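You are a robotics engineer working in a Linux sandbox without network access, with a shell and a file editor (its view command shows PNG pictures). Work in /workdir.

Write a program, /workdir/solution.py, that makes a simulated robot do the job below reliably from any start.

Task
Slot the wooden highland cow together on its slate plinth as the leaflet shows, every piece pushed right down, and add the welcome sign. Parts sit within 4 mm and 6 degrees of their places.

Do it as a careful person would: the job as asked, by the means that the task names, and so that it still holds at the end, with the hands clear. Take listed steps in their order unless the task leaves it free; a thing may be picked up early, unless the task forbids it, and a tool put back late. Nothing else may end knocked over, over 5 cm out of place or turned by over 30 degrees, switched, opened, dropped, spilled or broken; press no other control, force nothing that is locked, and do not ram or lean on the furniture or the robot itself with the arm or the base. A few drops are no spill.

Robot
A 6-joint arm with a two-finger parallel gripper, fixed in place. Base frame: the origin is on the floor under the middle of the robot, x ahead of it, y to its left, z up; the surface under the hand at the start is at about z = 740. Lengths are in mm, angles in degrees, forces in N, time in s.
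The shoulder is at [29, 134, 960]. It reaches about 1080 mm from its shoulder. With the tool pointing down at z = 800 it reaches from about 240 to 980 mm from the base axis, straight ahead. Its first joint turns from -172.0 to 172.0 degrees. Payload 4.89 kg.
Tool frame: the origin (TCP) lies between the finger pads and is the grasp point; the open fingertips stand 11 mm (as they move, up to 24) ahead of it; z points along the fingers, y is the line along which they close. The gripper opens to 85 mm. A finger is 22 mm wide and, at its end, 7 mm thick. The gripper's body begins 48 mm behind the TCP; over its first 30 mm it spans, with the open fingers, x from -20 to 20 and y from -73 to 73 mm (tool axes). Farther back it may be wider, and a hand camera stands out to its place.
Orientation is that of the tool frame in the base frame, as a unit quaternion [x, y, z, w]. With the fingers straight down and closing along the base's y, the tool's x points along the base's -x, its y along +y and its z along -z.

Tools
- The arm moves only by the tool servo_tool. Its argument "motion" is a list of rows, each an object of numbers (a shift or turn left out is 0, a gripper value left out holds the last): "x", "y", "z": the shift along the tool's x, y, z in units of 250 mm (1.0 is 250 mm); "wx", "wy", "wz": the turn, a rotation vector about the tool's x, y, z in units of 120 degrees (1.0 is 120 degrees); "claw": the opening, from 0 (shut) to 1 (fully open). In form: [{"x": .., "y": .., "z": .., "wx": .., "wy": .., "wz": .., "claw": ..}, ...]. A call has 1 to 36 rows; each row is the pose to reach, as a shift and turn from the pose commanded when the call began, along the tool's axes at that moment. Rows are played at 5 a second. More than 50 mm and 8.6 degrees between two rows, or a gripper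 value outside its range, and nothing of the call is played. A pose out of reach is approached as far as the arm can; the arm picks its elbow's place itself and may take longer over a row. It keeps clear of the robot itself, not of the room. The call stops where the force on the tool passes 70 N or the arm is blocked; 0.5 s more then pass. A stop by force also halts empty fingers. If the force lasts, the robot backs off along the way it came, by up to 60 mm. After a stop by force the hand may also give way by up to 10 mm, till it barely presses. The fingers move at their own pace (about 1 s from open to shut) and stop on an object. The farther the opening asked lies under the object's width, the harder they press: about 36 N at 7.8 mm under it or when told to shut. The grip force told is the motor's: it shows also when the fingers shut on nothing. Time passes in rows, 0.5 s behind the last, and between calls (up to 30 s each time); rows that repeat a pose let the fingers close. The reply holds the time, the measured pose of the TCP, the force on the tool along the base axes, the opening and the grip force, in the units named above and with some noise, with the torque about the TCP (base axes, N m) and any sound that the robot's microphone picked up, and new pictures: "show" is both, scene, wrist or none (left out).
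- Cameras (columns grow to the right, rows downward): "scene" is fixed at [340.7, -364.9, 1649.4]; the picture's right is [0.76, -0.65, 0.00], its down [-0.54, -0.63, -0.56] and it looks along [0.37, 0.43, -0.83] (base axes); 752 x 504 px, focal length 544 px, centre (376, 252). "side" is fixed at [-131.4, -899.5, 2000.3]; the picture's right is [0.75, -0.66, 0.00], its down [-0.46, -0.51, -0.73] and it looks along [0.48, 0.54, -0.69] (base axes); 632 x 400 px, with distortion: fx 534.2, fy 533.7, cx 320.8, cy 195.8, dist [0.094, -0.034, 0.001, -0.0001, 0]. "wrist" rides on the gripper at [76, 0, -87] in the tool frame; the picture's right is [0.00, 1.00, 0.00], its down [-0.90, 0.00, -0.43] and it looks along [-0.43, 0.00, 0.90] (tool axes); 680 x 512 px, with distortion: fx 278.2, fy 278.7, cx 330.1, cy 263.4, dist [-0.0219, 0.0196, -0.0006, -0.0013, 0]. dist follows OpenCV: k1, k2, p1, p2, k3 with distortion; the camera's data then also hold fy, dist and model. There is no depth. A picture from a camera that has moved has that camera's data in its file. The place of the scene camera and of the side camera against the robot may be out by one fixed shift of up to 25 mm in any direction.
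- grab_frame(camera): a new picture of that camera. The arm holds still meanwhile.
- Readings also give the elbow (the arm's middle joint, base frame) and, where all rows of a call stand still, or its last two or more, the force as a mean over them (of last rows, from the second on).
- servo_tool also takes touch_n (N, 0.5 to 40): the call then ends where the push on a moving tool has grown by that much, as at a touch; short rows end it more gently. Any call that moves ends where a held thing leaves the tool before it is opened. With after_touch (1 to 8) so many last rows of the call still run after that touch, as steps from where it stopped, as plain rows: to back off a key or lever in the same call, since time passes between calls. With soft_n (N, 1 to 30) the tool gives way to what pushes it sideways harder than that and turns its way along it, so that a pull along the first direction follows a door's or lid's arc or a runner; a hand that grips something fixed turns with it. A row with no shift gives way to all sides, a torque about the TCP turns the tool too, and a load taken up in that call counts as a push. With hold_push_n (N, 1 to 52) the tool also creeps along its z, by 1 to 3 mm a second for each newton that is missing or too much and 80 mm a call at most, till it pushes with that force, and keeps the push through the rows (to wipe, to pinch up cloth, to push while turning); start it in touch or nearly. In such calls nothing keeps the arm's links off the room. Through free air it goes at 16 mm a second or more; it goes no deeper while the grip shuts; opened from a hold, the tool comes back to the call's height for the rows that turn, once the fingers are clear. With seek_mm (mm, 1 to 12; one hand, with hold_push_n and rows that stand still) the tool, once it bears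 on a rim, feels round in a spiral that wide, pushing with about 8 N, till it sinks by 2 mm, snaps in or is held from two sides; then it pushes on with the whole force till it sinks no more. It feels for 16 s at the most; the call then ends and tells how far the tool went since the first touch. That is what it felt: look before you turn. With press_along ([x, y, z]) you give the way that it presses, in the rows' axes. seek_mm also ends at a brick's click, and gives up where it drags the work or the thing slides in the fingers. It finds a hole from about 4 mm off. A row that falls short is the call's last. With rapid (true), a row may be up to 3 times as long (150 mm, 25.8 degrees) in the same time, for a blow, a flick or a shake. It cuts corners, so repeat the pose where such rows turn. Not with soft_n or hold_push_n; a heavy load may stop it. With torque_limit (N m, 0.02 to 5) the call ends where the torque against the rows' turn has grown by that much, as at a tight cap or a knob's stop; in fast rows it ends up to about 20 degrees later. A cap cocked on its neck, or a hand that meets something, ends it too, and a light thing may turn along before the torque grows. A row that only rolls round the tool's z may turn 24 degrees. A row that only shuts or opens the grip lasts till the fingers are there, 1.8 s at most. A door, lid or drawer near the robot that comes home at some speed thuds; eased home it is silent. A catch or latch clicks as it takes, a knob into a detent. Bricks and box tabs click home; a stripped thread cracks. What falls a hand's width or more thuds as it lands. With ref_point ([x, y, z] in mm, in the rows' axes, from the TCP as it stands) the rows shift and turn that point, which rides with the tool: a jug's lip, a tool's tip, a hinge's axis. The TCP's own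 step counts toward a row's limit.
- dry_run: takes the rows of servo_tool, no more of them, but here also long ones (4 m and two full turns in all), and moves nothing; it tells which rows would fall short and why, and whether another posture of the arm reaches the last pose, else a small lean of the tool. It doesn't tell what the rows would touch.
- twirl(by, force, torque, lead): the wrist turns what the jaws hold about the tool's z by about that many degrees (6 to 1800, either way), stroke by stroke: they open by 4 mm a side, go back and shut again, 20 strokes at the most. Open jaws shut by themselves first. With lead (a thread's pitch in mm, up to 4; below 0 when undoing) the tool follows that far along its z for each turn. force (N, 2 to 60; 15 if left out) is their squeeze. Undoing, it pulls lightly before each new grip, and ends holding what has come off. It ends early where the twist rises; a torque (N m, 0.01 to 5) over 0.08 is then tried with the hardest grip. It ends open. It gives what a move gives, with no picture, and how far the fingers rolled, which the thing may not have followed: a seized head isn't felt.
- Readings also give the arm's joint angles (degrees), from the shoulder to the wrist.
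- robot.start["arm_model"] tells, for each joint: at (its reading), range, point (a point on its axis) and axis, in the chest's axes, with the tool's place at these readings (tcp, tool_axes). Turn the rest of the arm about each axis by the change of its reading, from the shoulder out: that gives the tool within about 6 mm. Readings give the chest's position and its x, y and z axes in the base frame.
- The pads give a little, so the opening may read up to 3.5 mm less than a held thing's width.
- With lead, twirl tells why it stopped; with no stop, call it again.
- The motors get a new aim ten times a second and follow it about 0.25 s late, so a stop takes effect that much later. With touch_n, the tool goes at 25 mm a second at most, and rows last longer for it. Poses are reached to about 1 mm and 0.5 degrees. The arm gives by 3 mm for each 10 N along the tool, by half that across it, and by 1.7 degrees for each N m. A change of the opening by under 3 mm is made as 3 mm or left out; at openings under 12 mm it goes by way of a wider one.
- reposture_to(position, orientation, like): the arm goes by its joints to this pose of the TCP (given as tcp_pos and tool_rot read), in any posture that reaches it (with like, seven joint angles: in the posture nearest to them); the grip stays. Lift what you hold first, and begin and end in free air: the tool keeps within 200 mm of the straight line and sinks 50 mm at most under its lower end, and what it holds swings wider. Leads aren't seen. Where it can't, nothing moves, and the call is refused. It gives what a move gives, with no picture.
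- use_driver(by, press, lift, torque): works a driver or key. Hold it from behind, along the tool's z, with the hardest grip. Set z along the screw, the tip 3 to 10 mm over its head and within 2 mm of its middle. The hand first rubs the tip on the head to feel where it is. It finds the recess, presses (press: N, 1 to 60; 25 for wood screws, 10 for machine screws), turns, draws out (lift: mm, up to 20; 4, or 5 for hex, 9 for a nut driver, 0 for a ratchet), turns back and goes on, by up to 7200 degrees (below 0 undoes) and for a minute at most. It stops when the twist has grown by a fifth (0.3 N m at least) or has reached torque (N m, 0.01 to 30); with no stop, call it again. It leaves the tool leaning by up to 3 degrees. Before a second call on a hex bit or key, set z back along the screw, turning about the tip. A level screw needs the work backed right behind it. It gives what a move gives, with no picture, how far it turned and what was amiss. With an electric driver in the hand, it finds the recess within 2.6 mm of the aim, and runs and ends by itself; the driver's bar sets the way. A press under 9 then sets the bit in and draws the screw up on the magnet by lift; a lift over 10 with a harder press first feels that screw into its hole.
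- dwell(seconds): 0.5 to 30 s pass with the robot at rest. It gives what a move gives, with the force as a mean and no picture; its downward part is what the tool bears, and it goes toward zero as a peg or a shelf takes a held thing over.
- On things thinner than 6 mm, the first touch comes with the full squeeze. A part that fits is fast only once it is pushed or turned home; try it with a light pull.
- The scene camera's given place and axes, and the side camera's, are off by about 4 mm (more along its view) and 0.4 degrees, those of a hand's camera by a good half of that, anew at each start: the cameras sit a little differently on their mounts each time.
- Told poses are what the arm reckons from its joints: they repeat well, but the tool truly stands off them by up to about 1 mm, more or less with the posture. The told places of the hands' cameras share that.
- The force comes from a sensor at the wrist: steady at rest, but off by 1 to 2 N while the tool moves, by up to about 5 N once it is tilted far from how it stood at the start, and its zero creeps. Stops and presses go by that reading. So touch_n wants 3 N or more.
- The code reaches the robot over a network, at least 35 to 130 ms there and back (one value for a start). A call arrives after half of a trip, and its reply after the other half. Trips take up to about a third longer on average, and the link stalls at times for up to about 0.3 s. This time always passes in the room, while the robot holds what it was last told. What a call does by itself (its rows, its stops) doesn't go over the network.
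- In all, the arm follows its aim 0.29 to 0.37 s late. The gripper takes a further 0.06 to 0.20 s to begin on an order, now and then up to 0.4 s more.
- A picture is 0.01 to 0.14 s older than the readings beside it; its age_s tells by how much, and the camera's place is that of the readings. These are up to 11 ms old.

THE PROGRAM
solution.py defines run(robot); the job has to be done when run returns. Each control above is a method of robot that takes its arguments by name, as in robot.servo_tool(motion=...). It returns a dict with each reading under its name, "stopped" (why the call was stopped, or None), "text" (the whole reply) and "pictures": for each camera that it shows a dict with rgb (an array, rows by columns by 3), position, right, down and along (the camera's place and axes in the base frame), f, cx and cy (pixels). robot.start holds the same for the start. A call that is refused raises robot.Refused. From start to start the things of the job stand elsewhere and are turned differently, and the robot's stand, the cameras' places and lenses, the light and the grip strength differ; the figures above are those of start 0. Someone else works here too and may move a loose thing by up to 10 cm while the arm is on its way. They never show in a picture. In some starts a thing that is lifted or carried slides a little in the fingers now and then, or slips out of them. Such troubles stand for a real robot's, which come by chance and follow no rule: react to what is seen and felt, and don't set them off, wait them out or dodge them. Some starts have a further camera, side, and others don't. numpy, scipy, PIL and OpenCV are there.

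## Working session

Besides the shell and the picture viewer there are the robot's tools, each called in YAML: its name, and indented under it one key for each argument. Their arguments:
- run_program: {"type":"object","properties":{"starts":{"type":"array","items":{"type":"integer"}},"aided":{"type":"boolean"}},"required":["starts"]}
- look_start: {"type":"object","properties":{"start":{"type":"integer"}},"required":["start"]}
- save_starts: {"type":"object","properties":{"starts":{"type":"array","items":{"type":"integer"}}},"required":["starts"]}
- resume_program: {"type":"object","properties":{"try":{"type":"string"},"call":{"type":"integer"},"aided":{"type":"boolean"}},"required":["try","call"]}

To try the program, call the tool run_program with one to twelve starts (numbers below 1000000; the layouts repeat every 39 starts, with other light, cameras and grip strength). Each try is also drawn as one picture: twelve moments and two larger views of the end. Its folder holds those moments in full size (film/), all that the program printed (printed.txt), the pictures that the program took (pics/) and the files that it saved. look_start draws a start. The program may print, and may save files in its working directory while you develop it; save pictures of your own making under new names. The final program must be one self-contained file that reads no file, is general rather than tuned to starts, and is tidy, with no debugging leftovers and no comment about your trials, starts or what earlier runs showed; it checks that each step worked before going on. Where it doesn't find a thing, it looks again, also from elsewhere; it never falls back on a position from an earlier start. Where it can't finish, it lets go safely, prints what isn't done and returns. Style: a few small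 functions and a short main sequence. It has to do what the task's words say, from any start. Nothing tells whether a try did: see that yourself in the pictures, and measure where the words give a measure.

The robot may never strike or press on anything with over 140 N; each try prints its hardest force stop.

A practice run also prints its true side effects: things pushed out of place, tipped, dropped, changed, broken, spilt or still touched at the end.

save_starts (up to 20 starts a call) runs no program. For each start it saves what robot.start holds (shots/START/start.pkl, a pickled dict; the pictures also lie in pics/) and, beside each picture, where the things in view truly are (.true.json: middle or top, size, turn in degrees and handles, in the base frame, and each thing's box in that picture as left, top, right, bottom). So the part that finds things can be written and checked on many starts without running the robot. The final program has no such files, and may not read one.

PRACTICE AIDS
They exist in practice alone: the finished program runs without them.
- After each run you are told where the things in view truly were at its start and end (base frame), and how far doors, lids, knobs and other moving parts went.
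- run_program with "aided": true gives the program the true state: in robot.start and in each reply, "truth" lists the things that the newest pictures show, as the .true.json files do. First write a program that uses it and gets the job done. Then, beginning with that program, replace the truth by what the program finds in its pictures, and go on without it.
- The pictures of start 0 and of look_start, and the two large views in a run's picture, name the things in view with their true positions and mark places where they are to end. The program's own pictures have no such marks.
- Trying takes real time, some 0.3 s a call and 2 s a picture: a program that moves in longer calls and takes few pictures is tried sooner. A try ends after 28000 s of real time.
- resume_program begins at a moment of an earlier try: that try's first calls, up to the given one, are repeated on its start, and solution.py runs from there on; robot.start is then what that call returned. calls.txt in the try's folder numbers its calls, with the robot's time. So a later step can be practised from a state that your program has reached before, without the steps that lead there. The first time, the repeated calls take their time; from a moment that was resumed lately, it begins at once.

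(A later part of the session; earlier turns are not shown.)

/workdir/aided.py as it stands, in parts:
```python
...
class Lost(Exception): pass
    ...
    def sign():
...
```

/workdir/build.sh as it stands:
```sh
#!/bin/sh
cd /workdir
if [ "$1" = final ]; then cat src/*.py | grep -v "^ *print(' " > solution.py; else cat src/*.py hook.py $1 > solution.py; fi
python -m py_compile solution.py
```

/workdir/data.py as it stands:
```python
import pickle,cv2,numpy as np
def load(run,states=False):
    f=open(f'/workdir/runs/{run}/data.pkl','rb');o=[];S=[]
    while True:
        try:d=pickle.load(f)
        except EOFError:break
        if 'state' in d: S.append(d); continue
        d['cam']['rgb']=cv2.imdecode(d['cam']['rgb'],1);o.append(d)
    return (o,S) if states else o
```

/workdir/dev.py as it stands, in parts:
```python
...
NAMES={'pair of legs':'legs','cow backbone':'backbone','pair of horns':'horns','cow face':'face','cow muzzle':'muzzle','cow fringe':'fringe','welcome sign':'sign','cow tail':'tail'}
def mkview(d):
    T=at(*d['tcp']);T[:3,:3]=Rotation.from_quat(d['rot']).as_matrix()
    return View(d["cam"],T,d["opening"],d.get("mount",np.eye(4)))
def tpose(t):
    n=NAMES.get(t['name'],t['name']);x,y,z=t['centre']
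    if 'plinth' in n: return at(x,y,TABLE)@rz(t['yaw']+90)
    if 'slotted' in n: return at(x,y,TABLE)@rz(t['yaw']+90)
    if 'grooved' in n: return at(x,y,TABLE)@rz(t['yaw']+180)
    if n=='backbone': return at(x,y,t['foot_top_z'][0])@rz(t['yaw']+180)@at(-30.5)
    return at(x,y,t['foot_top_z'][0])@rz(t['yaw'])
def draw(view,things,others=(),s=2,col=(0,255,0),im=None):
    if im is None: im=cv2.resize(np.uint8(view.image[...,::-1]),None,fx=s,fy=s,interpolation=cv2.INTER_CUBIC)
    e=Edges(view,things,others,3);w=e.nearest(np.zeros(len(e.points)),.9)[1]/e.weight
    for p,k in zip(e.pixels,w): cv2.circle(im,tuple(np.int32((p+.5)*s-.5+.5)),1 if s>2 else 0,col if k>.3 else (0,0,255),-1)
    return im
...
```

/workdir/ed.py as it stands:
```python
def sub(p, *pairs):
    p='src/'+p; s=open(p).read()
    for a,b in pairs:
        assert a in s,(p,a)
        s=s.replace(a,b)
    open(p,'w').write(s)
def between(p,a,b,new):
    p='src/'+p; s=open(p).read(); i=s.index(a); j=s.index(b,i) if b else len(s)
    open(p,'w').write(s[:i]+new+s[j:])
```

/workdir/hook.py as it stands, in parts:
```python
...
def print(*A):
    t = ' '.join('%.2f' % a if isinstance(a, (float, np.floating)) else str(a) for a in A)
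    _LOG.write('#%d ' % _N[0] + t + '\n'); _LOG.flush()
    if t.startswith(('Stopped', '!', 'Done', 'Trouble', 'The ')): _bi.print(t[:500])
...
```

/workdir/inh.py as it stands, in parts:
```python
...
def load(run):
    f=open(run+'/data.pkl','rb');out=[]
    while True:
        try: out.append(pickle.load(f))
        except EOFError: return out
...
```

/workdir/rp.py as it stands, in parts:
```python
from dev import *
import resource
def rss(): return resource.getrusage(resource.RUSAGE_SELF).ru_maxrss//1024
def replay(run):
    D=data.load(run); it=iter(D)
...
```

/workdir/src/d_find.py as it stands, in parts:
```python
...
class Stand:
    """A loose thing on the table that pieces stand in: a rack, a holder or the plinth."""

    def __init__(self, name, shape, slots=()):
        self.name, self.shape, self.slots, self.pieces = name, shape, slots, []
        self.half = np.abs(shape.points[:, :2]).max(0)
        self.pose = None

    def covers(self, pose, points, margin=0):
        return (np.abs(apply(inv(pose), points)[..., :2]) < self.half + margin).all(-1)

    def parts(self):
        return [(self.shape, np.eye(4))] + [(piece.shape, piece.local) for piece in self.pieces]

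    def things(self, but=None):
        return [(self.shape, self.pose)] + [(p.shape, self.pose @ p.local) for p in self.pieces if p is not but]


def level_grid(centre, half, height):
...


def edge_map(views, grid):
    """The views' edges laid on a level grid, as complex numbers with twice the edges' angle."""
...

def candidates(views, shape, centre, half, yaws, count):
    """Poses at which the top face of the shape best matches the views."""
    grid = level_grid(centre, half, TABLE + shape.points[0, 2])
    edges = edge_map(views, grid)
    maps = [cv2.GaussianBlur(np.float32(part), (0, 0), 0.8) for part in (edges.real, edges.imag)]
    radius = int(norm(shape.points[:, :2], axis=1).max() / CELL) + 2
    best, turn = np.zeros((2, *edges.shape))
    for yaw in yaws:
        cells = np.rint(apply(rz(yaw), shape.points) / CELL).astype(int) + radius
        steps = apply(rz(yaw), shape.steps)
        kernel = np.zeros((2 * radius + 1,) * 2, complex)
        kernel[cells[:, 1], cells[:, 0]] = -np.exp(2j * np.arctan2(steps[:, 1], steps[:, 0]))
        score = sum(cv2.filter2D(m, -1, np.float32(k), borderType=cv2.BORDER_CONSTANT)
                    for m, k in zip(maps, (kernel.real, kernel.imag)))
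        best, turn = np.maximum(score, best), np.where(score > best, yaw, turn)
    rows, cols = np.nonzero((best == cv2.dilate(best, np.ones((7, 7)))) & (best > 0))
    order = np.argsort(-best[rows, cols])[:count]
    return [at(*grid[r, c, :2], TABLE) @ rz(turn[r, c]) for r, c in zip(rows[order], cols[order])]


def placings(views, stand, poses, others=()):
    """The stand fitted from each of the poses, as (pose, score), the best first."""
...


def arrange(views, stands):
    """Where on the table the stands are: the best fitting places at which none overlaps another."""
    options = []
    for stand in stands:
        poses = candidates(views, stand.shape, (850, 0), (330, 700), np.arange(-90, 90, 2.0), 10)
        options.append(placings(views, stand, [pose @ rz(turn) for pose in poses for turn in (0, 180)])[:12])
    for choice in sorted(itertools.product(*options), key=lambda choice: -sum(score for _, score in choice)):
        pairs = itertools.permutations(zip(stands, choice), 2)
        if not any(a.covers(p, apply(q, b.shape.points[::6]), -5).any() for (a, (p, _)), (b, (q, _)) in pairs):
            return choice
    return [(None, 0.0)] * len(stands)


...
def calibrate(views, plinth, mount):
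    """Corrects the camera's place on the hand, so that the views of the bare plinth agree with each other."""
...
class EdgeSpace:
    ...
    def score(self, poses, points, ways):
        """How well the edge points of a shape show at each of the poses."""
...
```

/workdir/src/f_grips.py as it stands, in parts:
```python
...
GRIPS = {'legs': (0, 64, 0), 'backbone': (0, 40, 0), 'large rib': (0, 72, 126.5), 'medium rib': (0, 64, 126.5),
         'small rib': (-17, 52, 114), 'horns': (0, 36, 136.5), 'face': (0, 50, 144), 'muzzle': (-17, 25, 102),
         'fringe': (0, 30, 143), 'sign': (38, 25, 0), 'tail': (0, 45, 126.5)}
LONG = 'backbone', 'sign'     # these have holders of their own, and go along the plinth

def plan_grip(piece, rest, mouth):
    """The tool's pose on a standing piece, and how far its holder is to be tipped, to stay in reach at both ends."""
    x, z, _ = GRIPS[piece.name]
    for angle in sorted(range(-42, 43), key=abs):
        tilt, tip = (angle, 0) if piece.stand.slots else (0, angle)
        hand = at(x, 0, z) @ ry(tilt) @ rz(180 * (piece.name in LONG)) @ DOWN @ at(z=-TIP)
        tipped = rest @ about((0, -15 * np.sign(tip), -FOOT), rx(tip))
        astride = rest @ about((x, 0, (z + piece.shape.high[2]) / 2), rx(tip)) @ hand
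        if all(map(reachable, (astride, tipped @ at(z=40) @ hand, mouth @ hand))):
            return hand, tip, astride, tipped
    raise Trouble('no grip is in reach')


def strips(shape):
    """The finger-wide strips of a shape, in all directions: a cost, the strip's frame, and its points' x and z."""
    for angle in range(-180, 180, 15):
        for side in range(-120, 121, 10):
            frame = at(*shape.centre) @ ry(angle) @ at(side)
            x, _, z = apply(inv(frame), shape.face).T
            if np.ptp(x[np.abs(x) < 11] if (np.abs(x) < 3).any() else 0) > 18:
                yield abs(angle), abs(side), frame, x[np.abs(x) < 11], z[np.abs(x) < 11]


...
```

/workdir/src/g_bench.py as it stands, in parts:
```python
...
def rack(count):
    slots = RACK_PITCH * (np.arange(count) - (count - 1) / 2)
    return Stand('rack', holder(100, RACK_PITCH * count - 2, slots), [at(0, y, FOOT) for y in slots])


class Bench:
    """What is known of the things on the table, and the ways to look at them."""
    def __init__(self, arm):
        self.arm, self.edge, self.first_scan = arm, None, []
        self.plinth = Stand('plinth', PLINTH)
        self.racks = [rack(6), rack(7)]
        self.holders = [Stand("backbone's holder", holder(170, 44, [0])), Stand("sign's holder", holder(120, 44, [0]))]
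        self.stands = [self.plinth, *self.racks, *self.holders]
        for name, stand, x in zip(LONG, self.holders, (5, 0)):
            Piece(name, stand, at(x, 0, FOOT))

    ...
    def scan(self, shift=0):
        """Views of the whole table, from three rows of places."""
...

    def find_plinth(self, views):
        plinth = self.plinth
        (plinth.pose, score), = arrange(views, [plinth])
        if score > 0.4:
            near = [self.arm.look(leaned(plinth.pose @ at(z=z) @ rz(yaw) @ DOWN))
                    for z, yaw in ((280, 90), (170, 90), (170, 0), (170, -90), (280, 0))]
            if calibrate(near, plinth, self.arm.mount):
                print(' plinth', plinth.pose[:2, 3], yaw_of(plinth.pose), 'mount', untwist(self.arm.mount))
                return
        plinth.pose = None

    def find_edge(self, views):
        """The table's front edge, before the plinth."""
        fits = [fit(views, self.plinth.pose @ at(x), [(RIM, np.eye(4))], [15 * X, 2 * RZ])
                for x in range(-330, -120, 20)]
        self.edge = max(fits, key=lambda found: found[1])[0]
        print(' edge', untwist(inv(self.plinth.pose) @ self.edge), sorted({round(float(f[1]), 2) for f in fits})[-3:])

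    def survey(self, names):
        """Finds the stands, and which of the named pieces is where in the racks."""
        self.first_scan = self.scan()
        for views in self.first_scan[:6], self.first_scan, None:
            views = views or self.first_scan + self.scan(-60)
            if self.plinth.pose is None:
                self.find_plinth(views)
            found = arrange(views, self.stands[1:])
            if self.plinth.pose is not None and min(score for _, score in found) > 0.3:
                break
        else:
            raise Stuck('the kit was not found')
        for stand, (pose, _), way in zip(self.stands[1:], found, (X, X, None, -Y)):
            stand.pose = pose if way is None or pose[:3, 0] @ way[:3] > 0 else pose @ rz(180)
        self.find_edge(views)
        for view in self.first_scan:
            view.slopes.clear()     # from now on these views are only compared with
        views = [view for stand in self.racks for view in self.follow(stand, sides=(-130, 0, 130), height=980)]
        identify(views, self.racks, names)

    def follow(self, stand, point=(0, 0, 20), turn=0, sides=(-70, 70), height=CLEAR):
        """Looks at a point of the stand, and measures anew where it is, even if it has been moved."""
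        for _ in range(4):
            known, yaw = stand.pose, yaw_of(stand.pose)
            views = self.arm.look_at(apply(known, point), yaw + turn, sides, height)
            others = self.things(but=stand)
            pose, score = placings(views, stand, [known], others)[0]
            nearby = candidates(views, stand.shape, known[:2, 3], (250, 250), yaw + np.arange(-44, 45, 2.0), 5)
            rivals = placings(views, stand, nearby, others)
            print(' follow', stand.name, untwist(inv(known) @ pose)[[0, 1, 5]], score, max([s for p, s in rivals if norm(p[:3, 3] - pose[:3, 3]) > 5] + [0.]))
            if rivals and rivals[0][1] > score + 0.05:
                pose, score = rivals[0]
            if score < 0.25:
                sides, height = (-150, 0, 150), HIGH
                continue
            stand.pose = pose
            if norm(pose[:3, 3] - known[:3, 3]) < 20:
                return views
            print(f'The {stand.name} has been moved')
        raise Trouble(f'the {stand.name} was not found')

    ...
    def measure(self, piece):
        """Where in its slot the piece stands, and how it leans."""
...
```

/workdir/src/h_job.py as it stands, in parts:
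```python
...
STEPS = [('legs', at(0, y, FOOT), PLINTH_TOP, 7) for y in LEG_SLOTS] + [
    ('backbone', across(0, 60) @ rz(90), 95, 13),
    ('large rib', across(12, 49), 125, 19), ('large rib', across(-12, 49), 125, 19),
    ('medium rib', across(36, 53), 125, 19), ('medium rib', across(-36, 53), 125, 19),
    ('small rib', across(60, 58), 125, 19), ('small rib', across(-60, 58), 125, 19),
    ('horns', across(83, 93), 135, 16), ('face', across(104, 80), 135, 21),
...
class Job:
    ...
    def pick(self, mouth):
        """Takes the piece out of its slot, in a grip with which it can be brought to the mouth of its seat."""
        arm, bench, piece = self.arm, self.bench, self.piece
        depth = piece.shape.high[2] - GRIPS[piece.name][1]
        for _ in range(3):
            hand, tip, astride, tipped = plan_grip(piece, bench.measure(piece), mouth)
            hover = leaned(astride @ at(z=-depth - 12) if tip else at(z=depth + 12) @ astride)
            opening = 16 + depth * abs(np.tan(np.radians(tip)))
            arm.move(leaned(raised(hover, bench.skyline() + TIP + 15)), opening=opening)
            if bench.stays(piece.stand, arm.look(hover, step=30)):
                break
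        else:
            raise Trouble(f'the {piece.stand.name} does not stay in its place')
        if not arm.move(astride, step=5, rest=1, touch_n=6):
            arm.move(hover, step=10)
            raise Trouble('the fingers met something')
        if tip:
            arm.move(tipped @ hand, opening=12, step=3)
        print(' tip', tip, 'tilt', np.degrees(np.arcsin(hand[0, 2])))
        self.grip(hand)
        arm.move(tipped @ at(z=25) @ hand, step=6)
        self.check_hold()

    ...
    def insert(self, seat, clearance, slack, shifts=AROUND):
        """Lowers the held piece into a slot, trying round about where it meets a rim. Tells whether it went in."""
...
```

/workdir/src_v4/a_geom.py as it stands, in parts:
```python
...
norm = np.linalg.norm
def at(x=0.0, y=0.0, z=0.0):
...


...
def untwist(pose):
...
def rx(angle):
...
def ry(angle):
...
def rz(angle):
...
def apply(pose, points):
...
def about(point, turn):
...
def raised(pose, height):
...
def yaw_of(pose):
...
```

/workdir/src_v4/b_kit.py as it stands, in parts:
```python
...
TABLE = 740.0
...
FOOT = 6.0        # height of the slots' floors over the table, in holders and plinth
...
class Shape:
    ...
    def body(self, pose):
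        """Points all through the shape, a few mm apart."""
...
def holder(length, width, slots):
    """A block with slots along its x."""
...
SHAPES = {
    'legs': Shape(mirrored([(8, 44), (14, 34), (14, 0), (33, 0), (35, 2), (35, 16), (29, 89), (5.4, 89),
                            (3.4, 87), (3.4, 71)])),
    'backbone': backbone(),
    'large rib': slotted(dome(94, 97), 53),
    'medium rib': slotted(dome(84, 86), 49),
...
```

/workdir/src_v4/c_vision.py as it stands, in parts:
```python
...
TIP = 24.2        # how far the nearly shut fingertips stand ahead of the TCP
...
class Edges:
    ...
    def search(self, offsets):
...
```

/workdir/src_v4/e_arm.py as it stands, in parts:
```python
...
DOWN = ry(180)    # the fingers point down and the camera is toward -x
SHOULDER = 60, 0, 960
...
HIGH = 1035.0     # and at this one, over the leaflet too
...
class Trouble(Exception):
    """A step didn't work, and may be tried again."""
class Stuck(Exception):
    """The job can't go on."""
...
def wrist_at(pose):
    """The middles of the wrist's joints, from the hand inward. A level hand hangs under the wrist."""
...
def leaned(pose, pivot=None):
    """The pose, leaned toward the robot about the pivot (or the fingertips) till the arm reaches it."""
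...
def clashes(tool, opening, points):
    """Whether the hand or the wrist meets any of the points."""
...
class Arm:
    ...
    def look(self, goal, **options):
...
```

```bash
cd /workdir && cp -r src src_v5 && python - <<'E'
from ed import *
sub('d_find.py',
('''def candidates(views, shape, centre, half, yaws, count):
    """Poses at which the top face of the shape best matches the views."""
    grid = level_grid(centre, half, TABLE + shape.points[0, 2])
    edges = edge_map(views, grid)
''','''def candidates(views, shape, centre, half, yaws, count, known):
    """Poses at which the top face of the shape best matches the views, apart from the known stands."""
    grid = level_grid(centre, half, TABLE + shape.points[0, 2])
    edges = edge_map(views, grid)
    for stand in known:
        edges[stand.covers(stand.pose, grid, 5)] = 0
'''),
('''def arrange(views, stands):
    """Where on the table the stands are: the best fitting places at which none overlaps another."""
    options = []
    for stand in stands:
        poses = candidates(views, stand.shape, (850, 0), (330, 700), np.arange(-90, 90, 2.0), 10)
        options.append(placings(views, stand, [pose @ rz(turn) for pose in poses for turn in (0, 180)])[:12])
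    for choice in sorted(itertools.product(*options), key=lambda choice: -sum(score for _, score in choice)):
        pairs = itertools.permutations(zip(stands, choice), 2)
        if not any(a.covers(p, apply(q, b.shape.points[::6]), -5).any() for (a, (p, _)), (b, (q, _)) in pairs):
            return choice
    return [(None, 0.0)] * len(stands)
''','''def overlap(a, pose_a, b, pose_b):
    return a.covers(pose_a, apply(pose_b, b.shape.points[::6]), -5).any()


def arrange(views, stands, known):
    """Gives the stands the best fitting places on the table at which none overlaps another, and tells the least score."""
    others, options = [thing for stand in known for thing in stand.things()], []
    for stand in stands:
        poses = candidates(views, stand.shape, (850, 0), (330, 700), np.arange(-90, 90, 2.0), 10, known)
        options.append(placings(views, stand, [pose @ rz(turn) for pose in poses for turn in (0, 180)], others))
    for choice in sorted(itertools.product(*options), key=lambda choice: -sum(score for _, score in choice)):
        placed = [(stand, pose) for stand, (pose, _) in zip(stands, choice)]
        if not any(overlap(*a, *b) for a, b in itertools.permutations(placed + [(s, s.pose) for s in known], 2)):
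            for stand, pose in placed:
                stand.pose = pose
            return min(score for _, score in choice)
    return 0.0
'''))
E
cat > t_arr.py <<'E'
from dev import *
import os,gc
def load18(run):
    f=open(f'/workdir/runs/{run}/data.pkl','rb');o=[]
    while len(o)<24:
        try:d=pickle.load(f)
        except EOFError:break
        if 'state' in d: continue
        d['cam']['rgb']=cv2.imdecode(d['cam']['rgb'],1);o.append(d)
    return o
for run in sys.argv[1:]:
    try: D=load18(run)
    except Exception as e: print(run,e); continue
    if len(D)<24 or not all('scan' in d['tag'] for d in D[:18]): print(run,'skip'); continue
    T={}
    for d in D[:18]:
        for t in d['truth'] or []:
            if any(k in t['name'] for k in ('plinth','slotted','grooved')): T[(t['name'],tuple(np.int32(t['centre'][:2])//10))]=tpose(t)
    mount=D[23]['mount']
    V=[mkview(d) for d in D[:18]]
    for v in V: v.mount=mount
    out=[]
    for views in V[:6],V[:12],V:
        b=Bench(None); t0=time.time()
        sc=[arrange(views,[b.plinth],[]),arrange(views,b.racks,[b.plinth]),arrange(views,b.holders,[b.plinth,*b.racks])]
        err=[min([norm(p[:2,3]-s.pose[:2,3]) for p in T.values()] or [-1]) for s in b.stands]
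        out.append('%s %s %ds%s'%(np.round(sc,2),np.int32(err),time.time()-t0,' BAD' if max(err)>8 else ''))
    print(run,*out,sep=' | ',flush=True); gc.collect()
E
(python t_arr.py 042_start165 042_start173 042_start159 042_start160 042_start161 042_start162 > /tmp/a1.txt 2>&1 &  python t_arr.py 042_start163 042_start164 042_start166 042_start167 042_start172 042_start174 > /tmp/a2.txt 2>&1; wait); cat /tmp/a1.txt /tmp/a2.txt
```

```text
042_start165 | [0.74 0.43 0.19] [ 1  0  1 18  2] 16s BAD | [0.73 0.46 0.47] [1 0 1 1 2] 24s | [0.7  0.46 0.44] [1 0 1 1 2] 29s
042_start173 | [0.78 0.51 0.51] [2 1 2 1 2] 18s | [0.77 0.5  0.51] [1 1 2 1 2] 23s | [0.75 0.49 0.5 ] [1 1 2 1 2] 31s
042_start159 | [0.83 0.55 0.58] [2 1 2 1 1] 16s | [0.78 0.55 0.55] [2 1 2 1 1] 22s | [0.77 0.52 0.52] [1 1 1 0 1] 33s
042_start160 | [0.81 0.53 0.54] [1 1 1 1 1] 18s | [0.77 0.53 0.48] [1 1 1 1 1] 21s | [0.77 0.52 0.49] [1 1 1 1 1] 31s
042_start161 | [0.77 0.54 0.49] [1 1 1 1 1] 16s | [0.74 0.54 0.44] [1 1 1 1 1] 23s | [0.73 0.49 0.46] [1 1 1 1 1] 29s
042_start162 | [0.79 0.52 0.5 ] [0 0 0 1 1] 17s | [0.77 0.52 0.46] [0 0 0 1 0] 24s | [0.75 0.48 0.48] [1 0 1 1 0] 30s
042_start163 | [0.82 0.51 0.54] [1 1 1 0 0] 16s | [0.85 0.51 0.55] [1 1 1 1 0] 23s | [0.84 0.5  0.55] [1 1 1 0 0] 30s
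042_start164 | [0.82 0.52 0.54] [0 0 0 0 1] 16s | [0.71 0.52 0.47] [1 0 0 1 1] 23s | [0.7  0.51 0.47] [0 0 0 0 0] 27s
042_start166 | [0.83 0.51 0.57] [1 1 1 0 0] 15s | [0.74 0.46 0.52] [0 0 0 0 0] 23s | [0.7  0.44 0.5 ] [0 0 1 0 0] 33s
042_start167 | [0.76 0.51 0.48] [0 1 0 1 1] 17s | [0.69 0.51 0.43] [0 1 0 2 1] 24s | [0.64 0.45 0.42] [1 1 1 2 1] 32s
042_start172 | [0.83 0.55 0.5 ] [0 1 1 1 1] 18s | [0.83 0.55 0.47] [0 1 1 1 1] 24s | [0.81 0.53 0.48] [1 1 1 1 1] 29s
042_start174 | [0.82 0.51 0.54] [0 1 1 1 0] 17s | [0.78 0.51 0.49] [0 1 1 1 0] 22s | [0.7  0.45 0.48] [0 0 1 0 0] 32s
```

```bash
cd /workdir && grep -l "has been moved" runs/*/log.txt | wc -l; grep -H "has been moved" runs/*/log.txt | head -20; python - <<'E'
from ed import *
sub('d_find.py',
('''    """A loose thing on the table that pieces stand in: a rack, a holder or the plinth."""

    def __init__(self, name, shape, slots=()):
        self.name, self.shape, self.slots, self.pieces = name, shape, slots, []
''','''    """A loose thing on the table that pieces stand in: a rack, a holder or the plinth.
    One that is alike at both ends is taken to have its x toward `way`."""

    def __init__(self, name, shape, slots=(), way=np.zeros(6)):
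        self.name, self.shape, self.slots, self.way, self.pieces = name, shape, slots, way[:3], []
'''),
('''    """Gives the stands the best fitting places on the table at which none overlaps another, and tells the least score."""
''','''    """Gives the stands the best fitting places at which none overlaps another. Tells whether all were plain to see."""
'''),
('''        options.append(placings(views, stand, [pose @ rz(turn) for pose in poses for turn in (0, 180)], others))
''','''        poses += [pose @ rz(180) for pose in poses]
        options.append(placings(views, stand, [pose for pose in poses if pose[:3, 0] @ stand.way >= 0], others))
'''),
('''            for stand, pose in placed:
                stand.pose = pose
            return min(score for _, score in choice)
    return 0.0
''','''            print(' arrange', *[(stand.name, np.int32(pose[:2, 3]).tolist(), round(float(score), 2)) for stand, (pose, score) in zip(stands, choice)])
            if min(score for _, score in choice) < 0.3:
                break
            for stand, pose in placed:
                stand.pose = pose
            return True
    return False
'''))
sub('g_bench.py',
('[at(0, y, FOOT) for y in slots])','[at(0, y, FOOT) for y in slots], X)'),
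('''        self.holders = [Stand("backbone's holder", holder(170, 44, [0])), Stand("sign's holder", holder(120, 44, [0]))]
''','''        self.holders = [Stand("backbone's holder", holder(170, 44, [0])),
                        Stand("sign's holder", holder(120, 44, [0]), way=-Y)]
'''))
between('g_bench.py','    def find_plinth','    def find_edge','''    def find_plinth(self, views):
        """Finds the plinth, and calibrates the camera on it. Tells whether that worked."""
        plinth = self.plinth
        if not arrange(views, [plinth], []):
            return False
        near = [self.arm.look(leaned(plinth.pose @ at(z=z) @ rz(yaw) @ DOWN))
                for z, yaw in ((280, 90), (170, 90), (170, 0), (170, -90), (280, 0))]
        return calibrate(near, plinth, self.arm.mount)

''')
between('g_bench.py','        self.first_scan = self.scan()\n','        self.find_edge(views)','''        self.first_scan = self.scan()
        for shift in 0, -60, 30:
            views = self.scan(shift) if shift else self.first_scan
            if (self.find_plinth(views) and arrange(views, self.racks, [self.plinth])
                    and arrange(views, self.holders, [self.plinth, *self.racks])):
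                break
        else:
            raise Stuck('the kit was not found')
        print(' plinth', self.plinth.pose[:2, 3], yaw_of(self.plinth.pose), 'mount', untwist(self.arm.mount))
''')
sub('g_bench.py',
('''        for _ in range(4):
            known, yaw = stand.pose, yaw_of(stand.pose)
''','''        rest = [other for other in self.stands if other is not stand]
        for _ in range(4):
            known, yaw = stand.pose, yaw_of(stand.pose)
'''),
('yaw + np.arange(-44, 45, 2.0), 5)','yaw + np.arange(-44, 45, 2.0), 5, rest)'),
('''                sides, height = (-150, 0, 150), HIGH
                continue
''','''                if height == HIGH and not self.arm.holds:
                    arrange(self.scan(), [stand], rest)
                sides, height = (-150, 0, 150), HIGH
                continue
'''))
E
awk 'length>120 && !/print\(. /' src/*.py
```

```text
0
```

```bash
cd /workdir && sed -n '/#6[3-9]/,/#101/p' runs/042_start173/log.txt | head -40; sed -n '/#17[7-9]/,/#195/p' runs/042_start173/log.txt; sed -n 66,74p runs/042_start173/calls.txt | cut -c1-250; ls runs/042_start173/pics | grep wrist.png | sed -n 38,50p
```

```text
#65  seat legs [0.4  0.15 0.32] 0.44
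#67  follow backbone's holder [ 0.38 -0.1  -0.03] 0.54 0.37
#67  measure backbone [0.05 0.13] 0.51
#69  stays backbone's holder [ 0.62  0.32 -0.16] 0.57
#70   stop pick [964.9, 441.7, 817.7] 36.80 [0.9, 0.4, -0.5] stopped in row 11: the force on the tool changed by as much as was ask
#71 Trouble with the backbone: the fingers met something
#93  locate backbone [971 463 779] 0.48 backbone's holder | [898 103 760] 0.03 None | up 0.01
#95  follow backbone's holder [ 0.61 -0.29 -0.1 ] 0.53 0.39
#95  measure backbone [0.05 0.14] 0.50
#97  stays backbone's holder [ 0.55  0.39 -0.15] 0.55
#98   stop pick [965.8, 441.9, 816.0] 37.50 [1.0, 0.7, -0.8] stopped in row 11: the force on the tool changed by as much as was ask
#99 Trouble with the backbone: the fingers met something
#121  locate backbone [971 463 779] 0.48 backbone's holder | [888 109 833] 0.05 plinth | [888 109 833] 0.05 plinth | up 0.01
#123  follow backbone's holder [ 0.45 -0.58 -0.18] 0.54 0.39
#123  measure backbone [0.07 0.15] 0.52
#125  stays backbone's holder [ 0.43  0.59 -0.15] 0.56
#126   stop pick [967.5, 441.3, 813.7] 37.30 [0.9, 0.4, -0.6] stopped in row 11: the force on the tool changed by as much as was ask
#127 Trouble with the backbone: the fingers met something
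#149  locate backbone [971 464 779] 0.48 backbone's holder | [895  99 756] 0.04 None | up 0.01
#151  follow backbone's holder [ 0.47 -0.3  -0.18] 0.53 0.39
#151  measure backbone [0.05 0.14] 0.50
#153  stays backbone's holder [ 0.48  0.46 -0.1 ] 0.56
#154   stop pick [965.9, 441.4, 815.0] 36.80 [0.8, 0.5, -0.9] stopped in row 11: the force on the tool changed by as much as was ask
#155 Trouble with the backbone: the fingers met something
#177  locate backbone [971 463 779] 0.49 backbone's holder | [889 109 833] 0.05 plinth | [889 109 833] 0.05 plinth | up 0.01
#179  follow backbone's holder [ 0.71 -0.22 -0.2 ] 0.52 0.38
#179  measure backbone [0.05 0.16] 0.48
#181  stays backbone's holder [ 0.39  0.26 -0.08] 0.56
#183   stop pick [946.6, 440.7, 814.1] 11.50 [1.7, 0.5, 0.1] stopped in row 8: the held thing left the tool; the commanded pose is 
#183  tip -31 tilt -0.00
#184  grip backbone 6.00
#187  stays plinth [ 0.24 -0.04  0.01] 0.57
#189  insert backbone [0. 0. 0.] 3.50 [-0.1, -0.4, 5.5]
#195  press backbone -0.90 [-0.3, 0.5, 7.7]
#199  seat backbone [0.1  0.56 0.84] 0.53
#201  follow rack [-3.93 -4.12  1.73] 0.35 0.58
#201  measure large rib [-2.47  5.12] 0.47
#203  stays rack [-0.04 -0.1  -0.05] 0.59
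#204  tip 0 tilt 0.00
#205  grip large rib 6.00
#177  locate backbone [971 463 779] 0.49 backbone's holder | [889 109 833] 0.05 plinth | [889 109 833] 0.05 plinth | up 0.01
#179  follow backbone's holder [ 0.71 -0.22 -0.2 ] 0.52 0.38
#179  measure backbone [0.05 0.16] 0.48
#181  stays backbone's holder [ 0.39  0.26 -0.08] 0.56
#183   stop pick [946.6, 440.7, 814.1] 11.50 [1.7, 0.5, 0.1] stopped in row 8: the held thing left the tool; the commanded pose is 
#183  tip -31 tilt -0.00
#184  grip backbone 6.00
#187  stays plinth [ 0.24 -0.04  0.01] 0.57
#189  insert backbone [0. 0. 0.] 3.50 [-0.1, -0.4, 5.5]
#195  press backbone -0.90 [-0.3, 0.5, 7.7]
66 162.8 s servo_tool
67 164.3 s servo_tool
68 166.5 s servo_tool
69 167.8 s servo_tool
70 170.6 s servo_tool
71 172.1 s servo_tool
72 173.9 s servo_tool
73 177.2 s servo_tool
74 178.9 s servo_tool
066_wrist.png
068_wrist.png
074_wrist.png
083_wrist.png
084_wrist.png
085_wrist.png
087_wrist.png
089_wrist.png
096_wrist.png
098_wrist.png
099_wrist.png
100_wrist.png
101_wrist.png
```

```bash
cd /workdir && grep -h -i "moved" runs/*/log.txt runs/*/printed.txt | cut -c1-150 | sort | uniq -c | sort -rn | head -5; cat > t173.py <<'E'
from dev import *
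D=data.load('042_start173')
for d in D:
    if 66<=d['call']<=69 or d['call'] in (181,):
        print(d['call'],d['tag'],d['tcp'],d['rot'],d['opening'])
        for t in d['truth']:
            if 'backbone' in t['name'] or 'grooved' in t['name']: print('   ',t['name'],t['centre'],t['yaw'],t.get('size'))
d=[d for d in D if d['call']==69][0]
rest=tpose([t for t in d['truth'] if 'backbone' in t['name']][0])
b=Bench(None); p=b.holders[0].pieces[0]
mouth=raised(at(888.67,98.63,TABLE)@STEPS[2][1],TABLE+115)
hand,tip,astride,tipped=plan_grip(p,rest,mouth)
print(tip,astride[:3,3],astride[:3,2],(tipped@hand)[:3,3]); print(norm(wrist_at(astride)[2]-SHOULDER))
v=mkview(d); cv2.imwrite('/tmp/v.png',draw(v,[(p.shape,rest)]))
E
python t173.py
```

```text
      8 Refused: it found no way there; nothing moved
      4 ! refused (720, 0, 1080) [0, 10, 0, 90, 100, 90, 0] it found no way there; nothing moved
      4 ! STUCK it found no way there; nothing moved
      3 #1 ! refused (720, 0, 1080) [0, 10, 0, 90, 100, 90, 0] it found no way there; nothing moved
      2 MOVED call 61 grooved holder 170 [1064.0, 282.0, 756.0] -59.0 -> [1062.0, 280.0, 749.0] -59.0
66 look_at follow measure pick place add [880.8, 405.9, 943.8] [0.702, 0.709, 0.062, 0.024] 12.0
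    cow backbone [972.0, 474.0, 783.0] -89.0 [251.0, 6.0, 75.0]
67 look_at follow measure pick place add [969.7, 383.7, 961.8] [0.686, 0.693, 0.209, 0.079] 12.0
    cow backbone [972.0, 474.0, 783.0] -89.0 [251.0, 6.0, 75.0]
    grooved holder [972.0, 438.0, 749.0] -89.0 [170.0, 44.0, 18.0]
69 pick place add [943.7, 442.5, 849.4] [0.68, 0.683, 0.19, 0.186] 36.8
    cow backbone [972.0, 474.0, 783.0] -89.0 [251.0, 6.0, 75.0]
    grooved holder [972.0, 438.0, 749.0] -89.0 [170.0, 44.0, 18.0]
181 pick place add [943.8, 442.5, 848.9] [0.68, 0.684, 0.188, 0.187] 37.3
    cow backbone [972.0, 474.0, 783.0] -89.0 [251.0, 6.0, 75.0]
    grooved holder [972.0, 438.0, 749.0] -89.0 [170.0, 44.0, 18.0]
-31 [969.08206886 443.44442132 809.24302091] [ 0.51495963  0.00898865 -0.8571673 ] [934.23996804 442.83625019 807.89871563]
803.0074714405621
```

```bash
cd /workdir && python - <<'E'
import cv2,numpy as np
a=cv2.imread('runs/042_start173/pics/000_scene.png'); b=cv2.imread('runs/042_start173/pics/068_wrist.png')
h=504; b=cv2.resize(b,(int(b.shape[1]*h/b.shape[0]),h)); a=cv2.resize(a,(int(a.shape[1]*h/a.shape[0]),h))
cv2.imwrite('/tmp/v.png',np.hstack([a,b]))
E
python - <<'E'
import sys; sys.path.insert(0,'/workdir')
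from dev import *
D=data.load('042_start173')
seen={}
for d in D[:18]:
    for t in d['truth']: seen[(t['name'],tuple(np.int32(t['centre'])))]=t['yaw']
for k,v in seen.items():
    if k[1][1]>250: print(k[0],list(map(int,k[1])),v)
E
```

```text
large rib [858, 452, 794] -25.0
pair of legs [843, 421, 790] -25.0
cow face [829, 390, 780] -25.0
small rib [815, 359, 783] -25.0
cow muzzle [801, 328, 767] -25.0
medium rib [787, 297, 789] -25.0
cow backbone [972, 474, 783] -89.0
slotted holder [822, 374, 749] -115.0
grooved holder [972, 438, 749] -89.0
```

View /tmp/v.png

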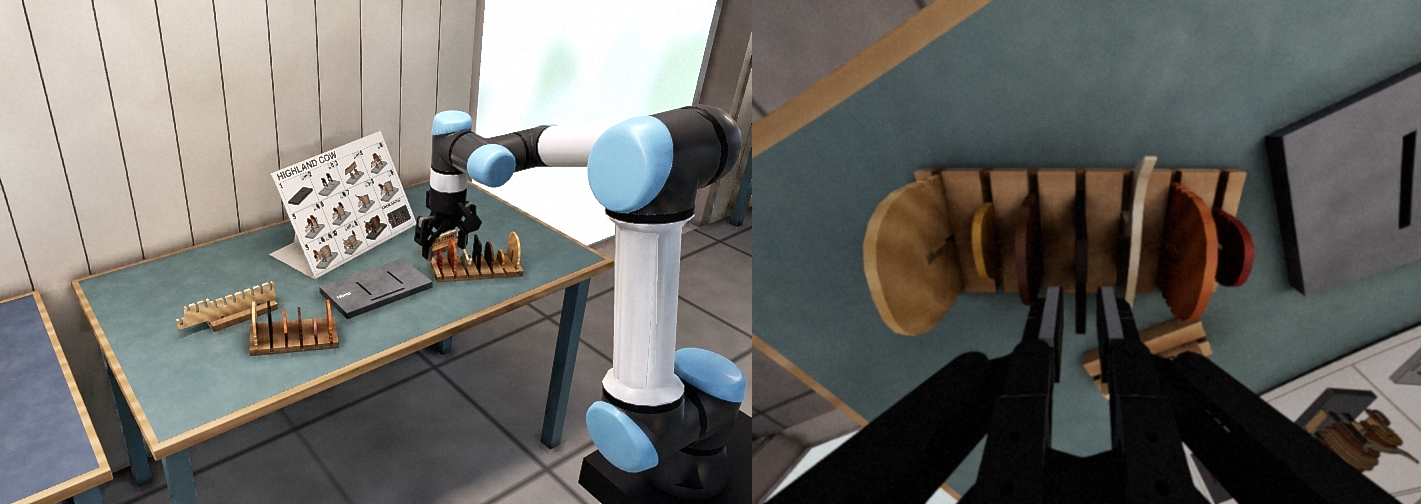

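```bash
cd /workdir && python - <<'E'
from ed import *
between('f_grips.py','def plan_grip','def strips','''def plan_grip(piece, rest, mouth, others):
    """The tool's pose on a standing piece, and how far its holder is to be tipped, to stay in reach at both ends.
    Gives them with the tool's pose astride the piece, and the tipped piece's pose."""
    usual, z, _ = GRIPS[piece.name]
    places = (usual, -24, 24, -48, 48, -72) if piece.name == 'backbone' else (usual,)
    for x, angle in itertools.product(places, sorted(range(-42, 43), key=abs)):
        tilt, tip = (angle, 0) if piece.stand.slots else (0, angle)
        hand = at(x, 0, z) @ ry(tilt) @ rz(180 * (piece.name in LONG)) @ DOWN @ at(z=-TIP)
        tipped = rest @ about((0, -15 * np.sign(tip), -FOOT), rx(tip))
        astride = rest @ about((x, 0, (z + piece.shape.high[2]) / 2), rx(tip)) @ hand
        if all(map(reachable, (astride, tipped @ at(z=40) @ hand, mouth @ hand))):
            if not (tip and (clashes(astride, 45, others) or clashes(tipped @ hand, 25, others))):
                return hand, tip, astride, tipped
    raise Trouble('no grip is in reach')


''')
sub('h_job.py',
('''            hand, tip, astride, tipped = plan_grip(piece, bench.measure(piece), mouth)
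''','''            rest = bench.measure(piece)
            others = np.vstack([shape.body(pose) for shape, pose in bench.things(but=piece.stand)])
            hand, tip, astride, tipped = plan_grip(piece, rest, mouth, others)
'''),
("print(' tip', tip,","print(' tip', tip, 'x', apply(hand, (0, 0, TIP))[0],"))
E
ls shots | wc -l; ls shots/17 shots/17/pics; python - <<'E'
import json,glob
print(open(glob.glob('/workdir/shots/17/pics/*scene.true.json')[0]).read()[:600])
E
```

```text
39
shots/17:
pics
start.pkl

shots/17/pics:
000_scene.json
000_scene.png
000_scene.true.json
000_side.json
000_side.png
000_side.true.json
000_wrist.json
000_wrist.png
000_wrist.true.json
{"time_s": 0.0, "things": [{"name": "large rib", "centre": [857.0, 452.0, 794.0], "size": [94.0, 6.0, 97.0], "yaw": -25.0, "tilt": 0, "foot_top_z": [746.0, 843.0], "box": [230, 322, 240, 379]}, {"name": "pair of legs", "centre": [843.0, 421.0, 790.0], "size": [70.0, 6.0, 89.0], "yaw": -25.0, "tilt": 0, "foot_top_z": [746.0, 835.0], "box": [248, 321, 257, 374]}, {"name": "cow face", "centre": [829.0, 390.0, 780.0], "size": [94.0, 6.0, 68.0], "yaw": -25.0, "tilt": 0, "foot_top_z": [746.0, 814.0], "box": [267, 327, 273, 365]}, {"name": "small rib", "centre": [815.0, 359.0, 783.0], "size": [72.0, 
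```

```bash
cd /workdir && cat > t_lay.py <<'E'
from dev import *
import json
for n in range(39):
    T={}
    for f in glob.glob(f'shots/{n}/pics/*.true.json'):
        for t in json.load(open(f))['things']: T[(t['name'],tuple(np.int32(t['centre'])//3))]=t
    T=list(T.values()); pl=[t for t in T if 'plinth' in t['name']]
    if not pl: print(n,'no plinth'); continue
    pl=tpose(pl[0]); pts=[]
    for t in T:
        nm=NAMES.get(t['name'],t['name'])
        if nm in SHAPES and nm!='backbone' and nm!='legs': pts.append(SHAPES[nm].body(tpose(t)))
    # one pair of legs on the plinth each
    pts+=[SHAPES['legs'].body(pl@s[1]) for s in STEPS[:2]]
    b=Bench(None); out=[]
    for k,(nm,full,step) in enumerate((('backbone','cow backbone',STEPS[2]),('sign','welcome sign',STEPS[-1]))):
        t=[t for t in T if t['name']==full]
        if not t: out.append(nm+' unseen'); continue
        rest=tpose(t[0])
        if nm=='sign':
            if rest[1,0]>0: rest=rest@rz(180)
            pts=[SHAPES[s[0]].body(pl@s[1]) for s in STEPS[:-1]]
        mouth=raised(pl@step[1],TABLE+step[2]+20)
        try:
            hand,tip,astride,tipped=plan_grip(b.holders[k].pieces[0],rest,mouth,np.vstack(pts))
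            out.append('%s x %d tip %d'%(nm,round(apply(hand,(0,0,TIP))[0]),tip))
        except Trouble as e: out.append(nm+' FAIL')
    print(n,len(T),np.int32(pl[:2,3]),*out,sep=' | ')
E
python t_lay.py
```

```text
0 no plinth
1 no plinth
2 no plinth
3 no plinth
4 | 16 | [840  50] | backbone x 0 tip -6 | sign x 38 tip 0
5 no plinth
6 no plinth
7 no plinth
8 no plinth
9 no plinth
10 no plinth
11 no plinth
12 no plinth
13 no plinth
14 no plinth
15 no plinth
16 no plinth
17 no plinth
18 no plinth
19 no plinth
20 no plinth
21 no plinth
22 no plinth
23 no plinth
24 no plinth
25 no plinth
26 | 16 | [790 -50] | backbone x 0 tip 0 | sign x 38 tip 0
27 | 16 | [790 -50] | backbone x 0 tip 0 | sign x 38 tip 0
28 no plinth
29 no plinth
30 no plinth
31 no plinth
32 no plinth
33 no plinth
34 no plinth
35 no plinth
36 | 16 | [790  50] | backbone x 0 tip 0 | sign x 38 tip 0
37 no plinth
38 no plinth
```

```bash
cd /workdir && python - <<'E'
import json,glob
for n in (0,17,4):
    for f in sorted(glob.glob(f'shots/{n}/pics/*.true.json')):
        print(n,f[-20:],[(t['name'],t['centre']) for t in json.load(open(f))['things'] if any(k in t['name'] for k in ('plinth','holder','leaflet','table'))], len(json.load(open(f))['things']))
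E
```

```text
0 /000_scene.true.json [('slotted holder', [700.0, 309.0, 749.0])] 16
0 s/000_side.true.json [('slotted holder', [700.0, 309.0, 749.0])] 16
0 /000_wrist.true.json [('slotted holder', [700.0, 309.0, 749.0])] 16
17 /000_scene.true.json [] 15
17 s/000_side.true.json [] 15
17 /000_wrist.true.json [] 15
4 /000_scene.true.json [('slate plinth', [840.0, 50.0, 750.0])] 16
4 s/000_side.true.json [('slate plinth', [840.0, 50.0, 750.0])] 16
4 /000_wrist.true.json [('slate plinth', [840.0, 50.0, 750.0])] 16
```

```bash
cd /workdir && python - <<'E'
s=open('t_lay.py').read()
s=s.replace("import json\n","""import json,re
P={}
for f in sorted(glob.glob('runs/*/log.txt')):
    m=re.search(r'plinth \\[ *([-\\d.]+) +([-\\d.]+) *\\]',open(f).read())
    if m: P[int(f.split('start')[1].split('/')[0])%39]=(float(m[1]),float(m[2]))
print(sorted(P))
""")
s=s.replace("""    if not pl: print(n,'no plinth'); continue
    pl=tpose(pl[0]); pts=[]""","""    pl=tpose(pl[0]) if pl else at(*P.get(n,(939,99)),TABLE); pts=[]""")
open('t_lay.py','w').write(s)
E
python t_lay.py
```

```text
[0, 1, 2, 3, 4, 5, 6, 7, 8, 9, 10, 11, 12, 13, 14, 15, 16, 17, 18, 21, 22, 23, 24, 25, 26, 27, 28, 29, 30, 31, 32, 33, 34, 35, 36, 37, 38]
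0 | 16 | [789   0] | backbone x 0 tip 0 | sign x 38 tip 0
1 | 16 | [839   0] | backbone x 0 tip 0 | sign x 38 tip 26
2 | 16 | [890 -98] | backbone x 0 tip -10 | sign x 38 tip 22
3 | 16 | [789  -1] | backbone x 0 tip 0 | sign x 38 tip 0
4 | 16 | [840  50] | backbone x 0 tip -6 | sign x 38 tip 0
5 | 15 | [ 790 -100] | backbone x 0 tip 0 | sign x 38 tip 9
6 | 16 | [839 -99] | backbone x 0 tip -17 | sign x 38 tip 10
7 | 16 | [838 -99] | backbone x 0 tip 0 | sign x 38 tip 0
8 | 16 | [839   0] | backbone x 0 tip -14 | sign x 38 tip 0
9 | 16 | [891  49] | backbone x 0 tip -15 | sign x 38 tip 1
10 | 15 | [940  49] | backbone x 0 tip -22 | sign x 38 tip 20
11 | 16 | [789  50] | backbone x 0 tip 0 | sign x 38 tip 7
12 | 15 | [788 -99] | backbone x 0 tip 0 | sign x 38 tip 5
13 | 16 | [791  50] | backbone x 0 tip 0 | sign x 38 tip 0
14 | 16 | [789  52] | backbone x 0 tip -2 | sign x 38 tip 0
15 | 16 | [ 788 -101] | backbone x 0 tip 0 | sign x 38 tip 0
16 | 15 | [839 -49] | backbone x 0 tip -3 | sign x 38 tip 1
17 | 15 | [888  98] | backbone x -48 tip -24 | sign x 38 tip 6
18 | 16 | [840  49] | backbone x 0 tip 0 | sign x 38 tip 0
19 | 15 | [939  99] | backbone x 0 tip 0 | sign x 38 tip 3
20 | 16 | [939  99] | backbone x 0 tip -3 | sign x 38 tip 0
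21 | 15 | [940   0] | backbone x 0 tip -40 | sign x 38 tip 24
22 | 15 | [841 -99] | backbone x 0 tip -2 | sign x 38 tip 34
23 | 15 | [840   1] | backbone x 0 tip 0 | sign x 38 tip 0
24 | 15 | [838 -50] | backbone x 0 tip 0 | sign x 38 tip 10
25 | 15 | [890  50] | backbone x 0 tip -22 | sign x 38 tip 15
26 | 16 | [790 -50] | backbone x 0 tip 0 | sign x 38 tip 0
27 | 16 | [790 -50] | backbone x 0 tip 0 | sign x 38 tip 0
28 | 16 | [841  99] | backbone x 0 tip -2 | sign x 38 tip 0
29 | 15 | [ 837 -100] | backbone x 0 tip -1 | sign x 38 tip 21
30 | 16 | [840 -51] | backbone x 0 tip 0 | sign x 38 tip 5
31 | 16 | [890   0] | backbone x 0 tip -14 | sign x 38 tip 15
32 | 16 | [889 -50] | backbone x 0 tip -15 | sign x 38 tip 27
33 | 16 | [838  49] | backbone x 0 tip -3 | sign x 38 tip 0
34 | 16 | [890 -49] | backbone x 0 tip -3 | sign x 38 tip 28
35 | 16 | [890 -49] | backbone x 0 tip -8 | sign x 38 tip 17
36 | 16 | [790  50] | backbone x 0 tip 0 | sign x 38 tip 0
37 | 16 | [839   0] | backbone x 0 tip -15 | sign x 38 tip 3
38 | 15 | [939 -49] | backbone x 0 tip -18 | sign x 38 tip 34
```

```bash
cd /workdir && ./build.sh && python - <<'E'
from rp import *
job,D=replay('042_start165')
for s in job.bench.stands: print(s.name,s.pose[:2,3],yaw_of(s.pose),[p.name for p in s.pieces])
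print(rss())
E
```

```text
 arrange ('plinth', [891, 49], 0.69)
 arrange ('rack', [758, 364], 0.48) ('rack', [799, -287], 0.46)
 arrange ("backbone's holder", [967, 352], 0.44) ("sign's holder", [961, -216], 0.49)
 plinth [891.17504373  49.77732292] 0.02559970389308874 mount [0.54360804 0.41782302 0.10924768 0.13774101 0.01636668 0.01547832]
 edge [-231.5647603     0.            0.            0.            0.           -0.01406846] [0.25, 0.38, 0.46]
 follow rack [-0.29148275 -0.00335033 -0.05661205] 0.40665026093024603 0.36171340699023163
 follow rack [-0.41287754 -0.0296857  -0.04423701] 0.40819358501531 0.3437132007974594
plinth [891.17504373  49.77732292] 0.02559970389308874 []
rack [758.51524741 364.0733322 ] -8.2865163622738 ['medium rib', 'muzzle', 'small rib', 'face', 'legs', 'large rib']
rack [ 798.97287099 -287.39602065] -10.4984833617578 ['large rib', 'fringe', 'small rib', 'legs', 'horns', 'medium rib', 'tail']
backbone's holder [967.47521696 352.39135153] 119.37492839930322 ['backbone']
sign's holder [ 961.2208139  -216.61919544] -128.82947797698318 ['sign']
456
```

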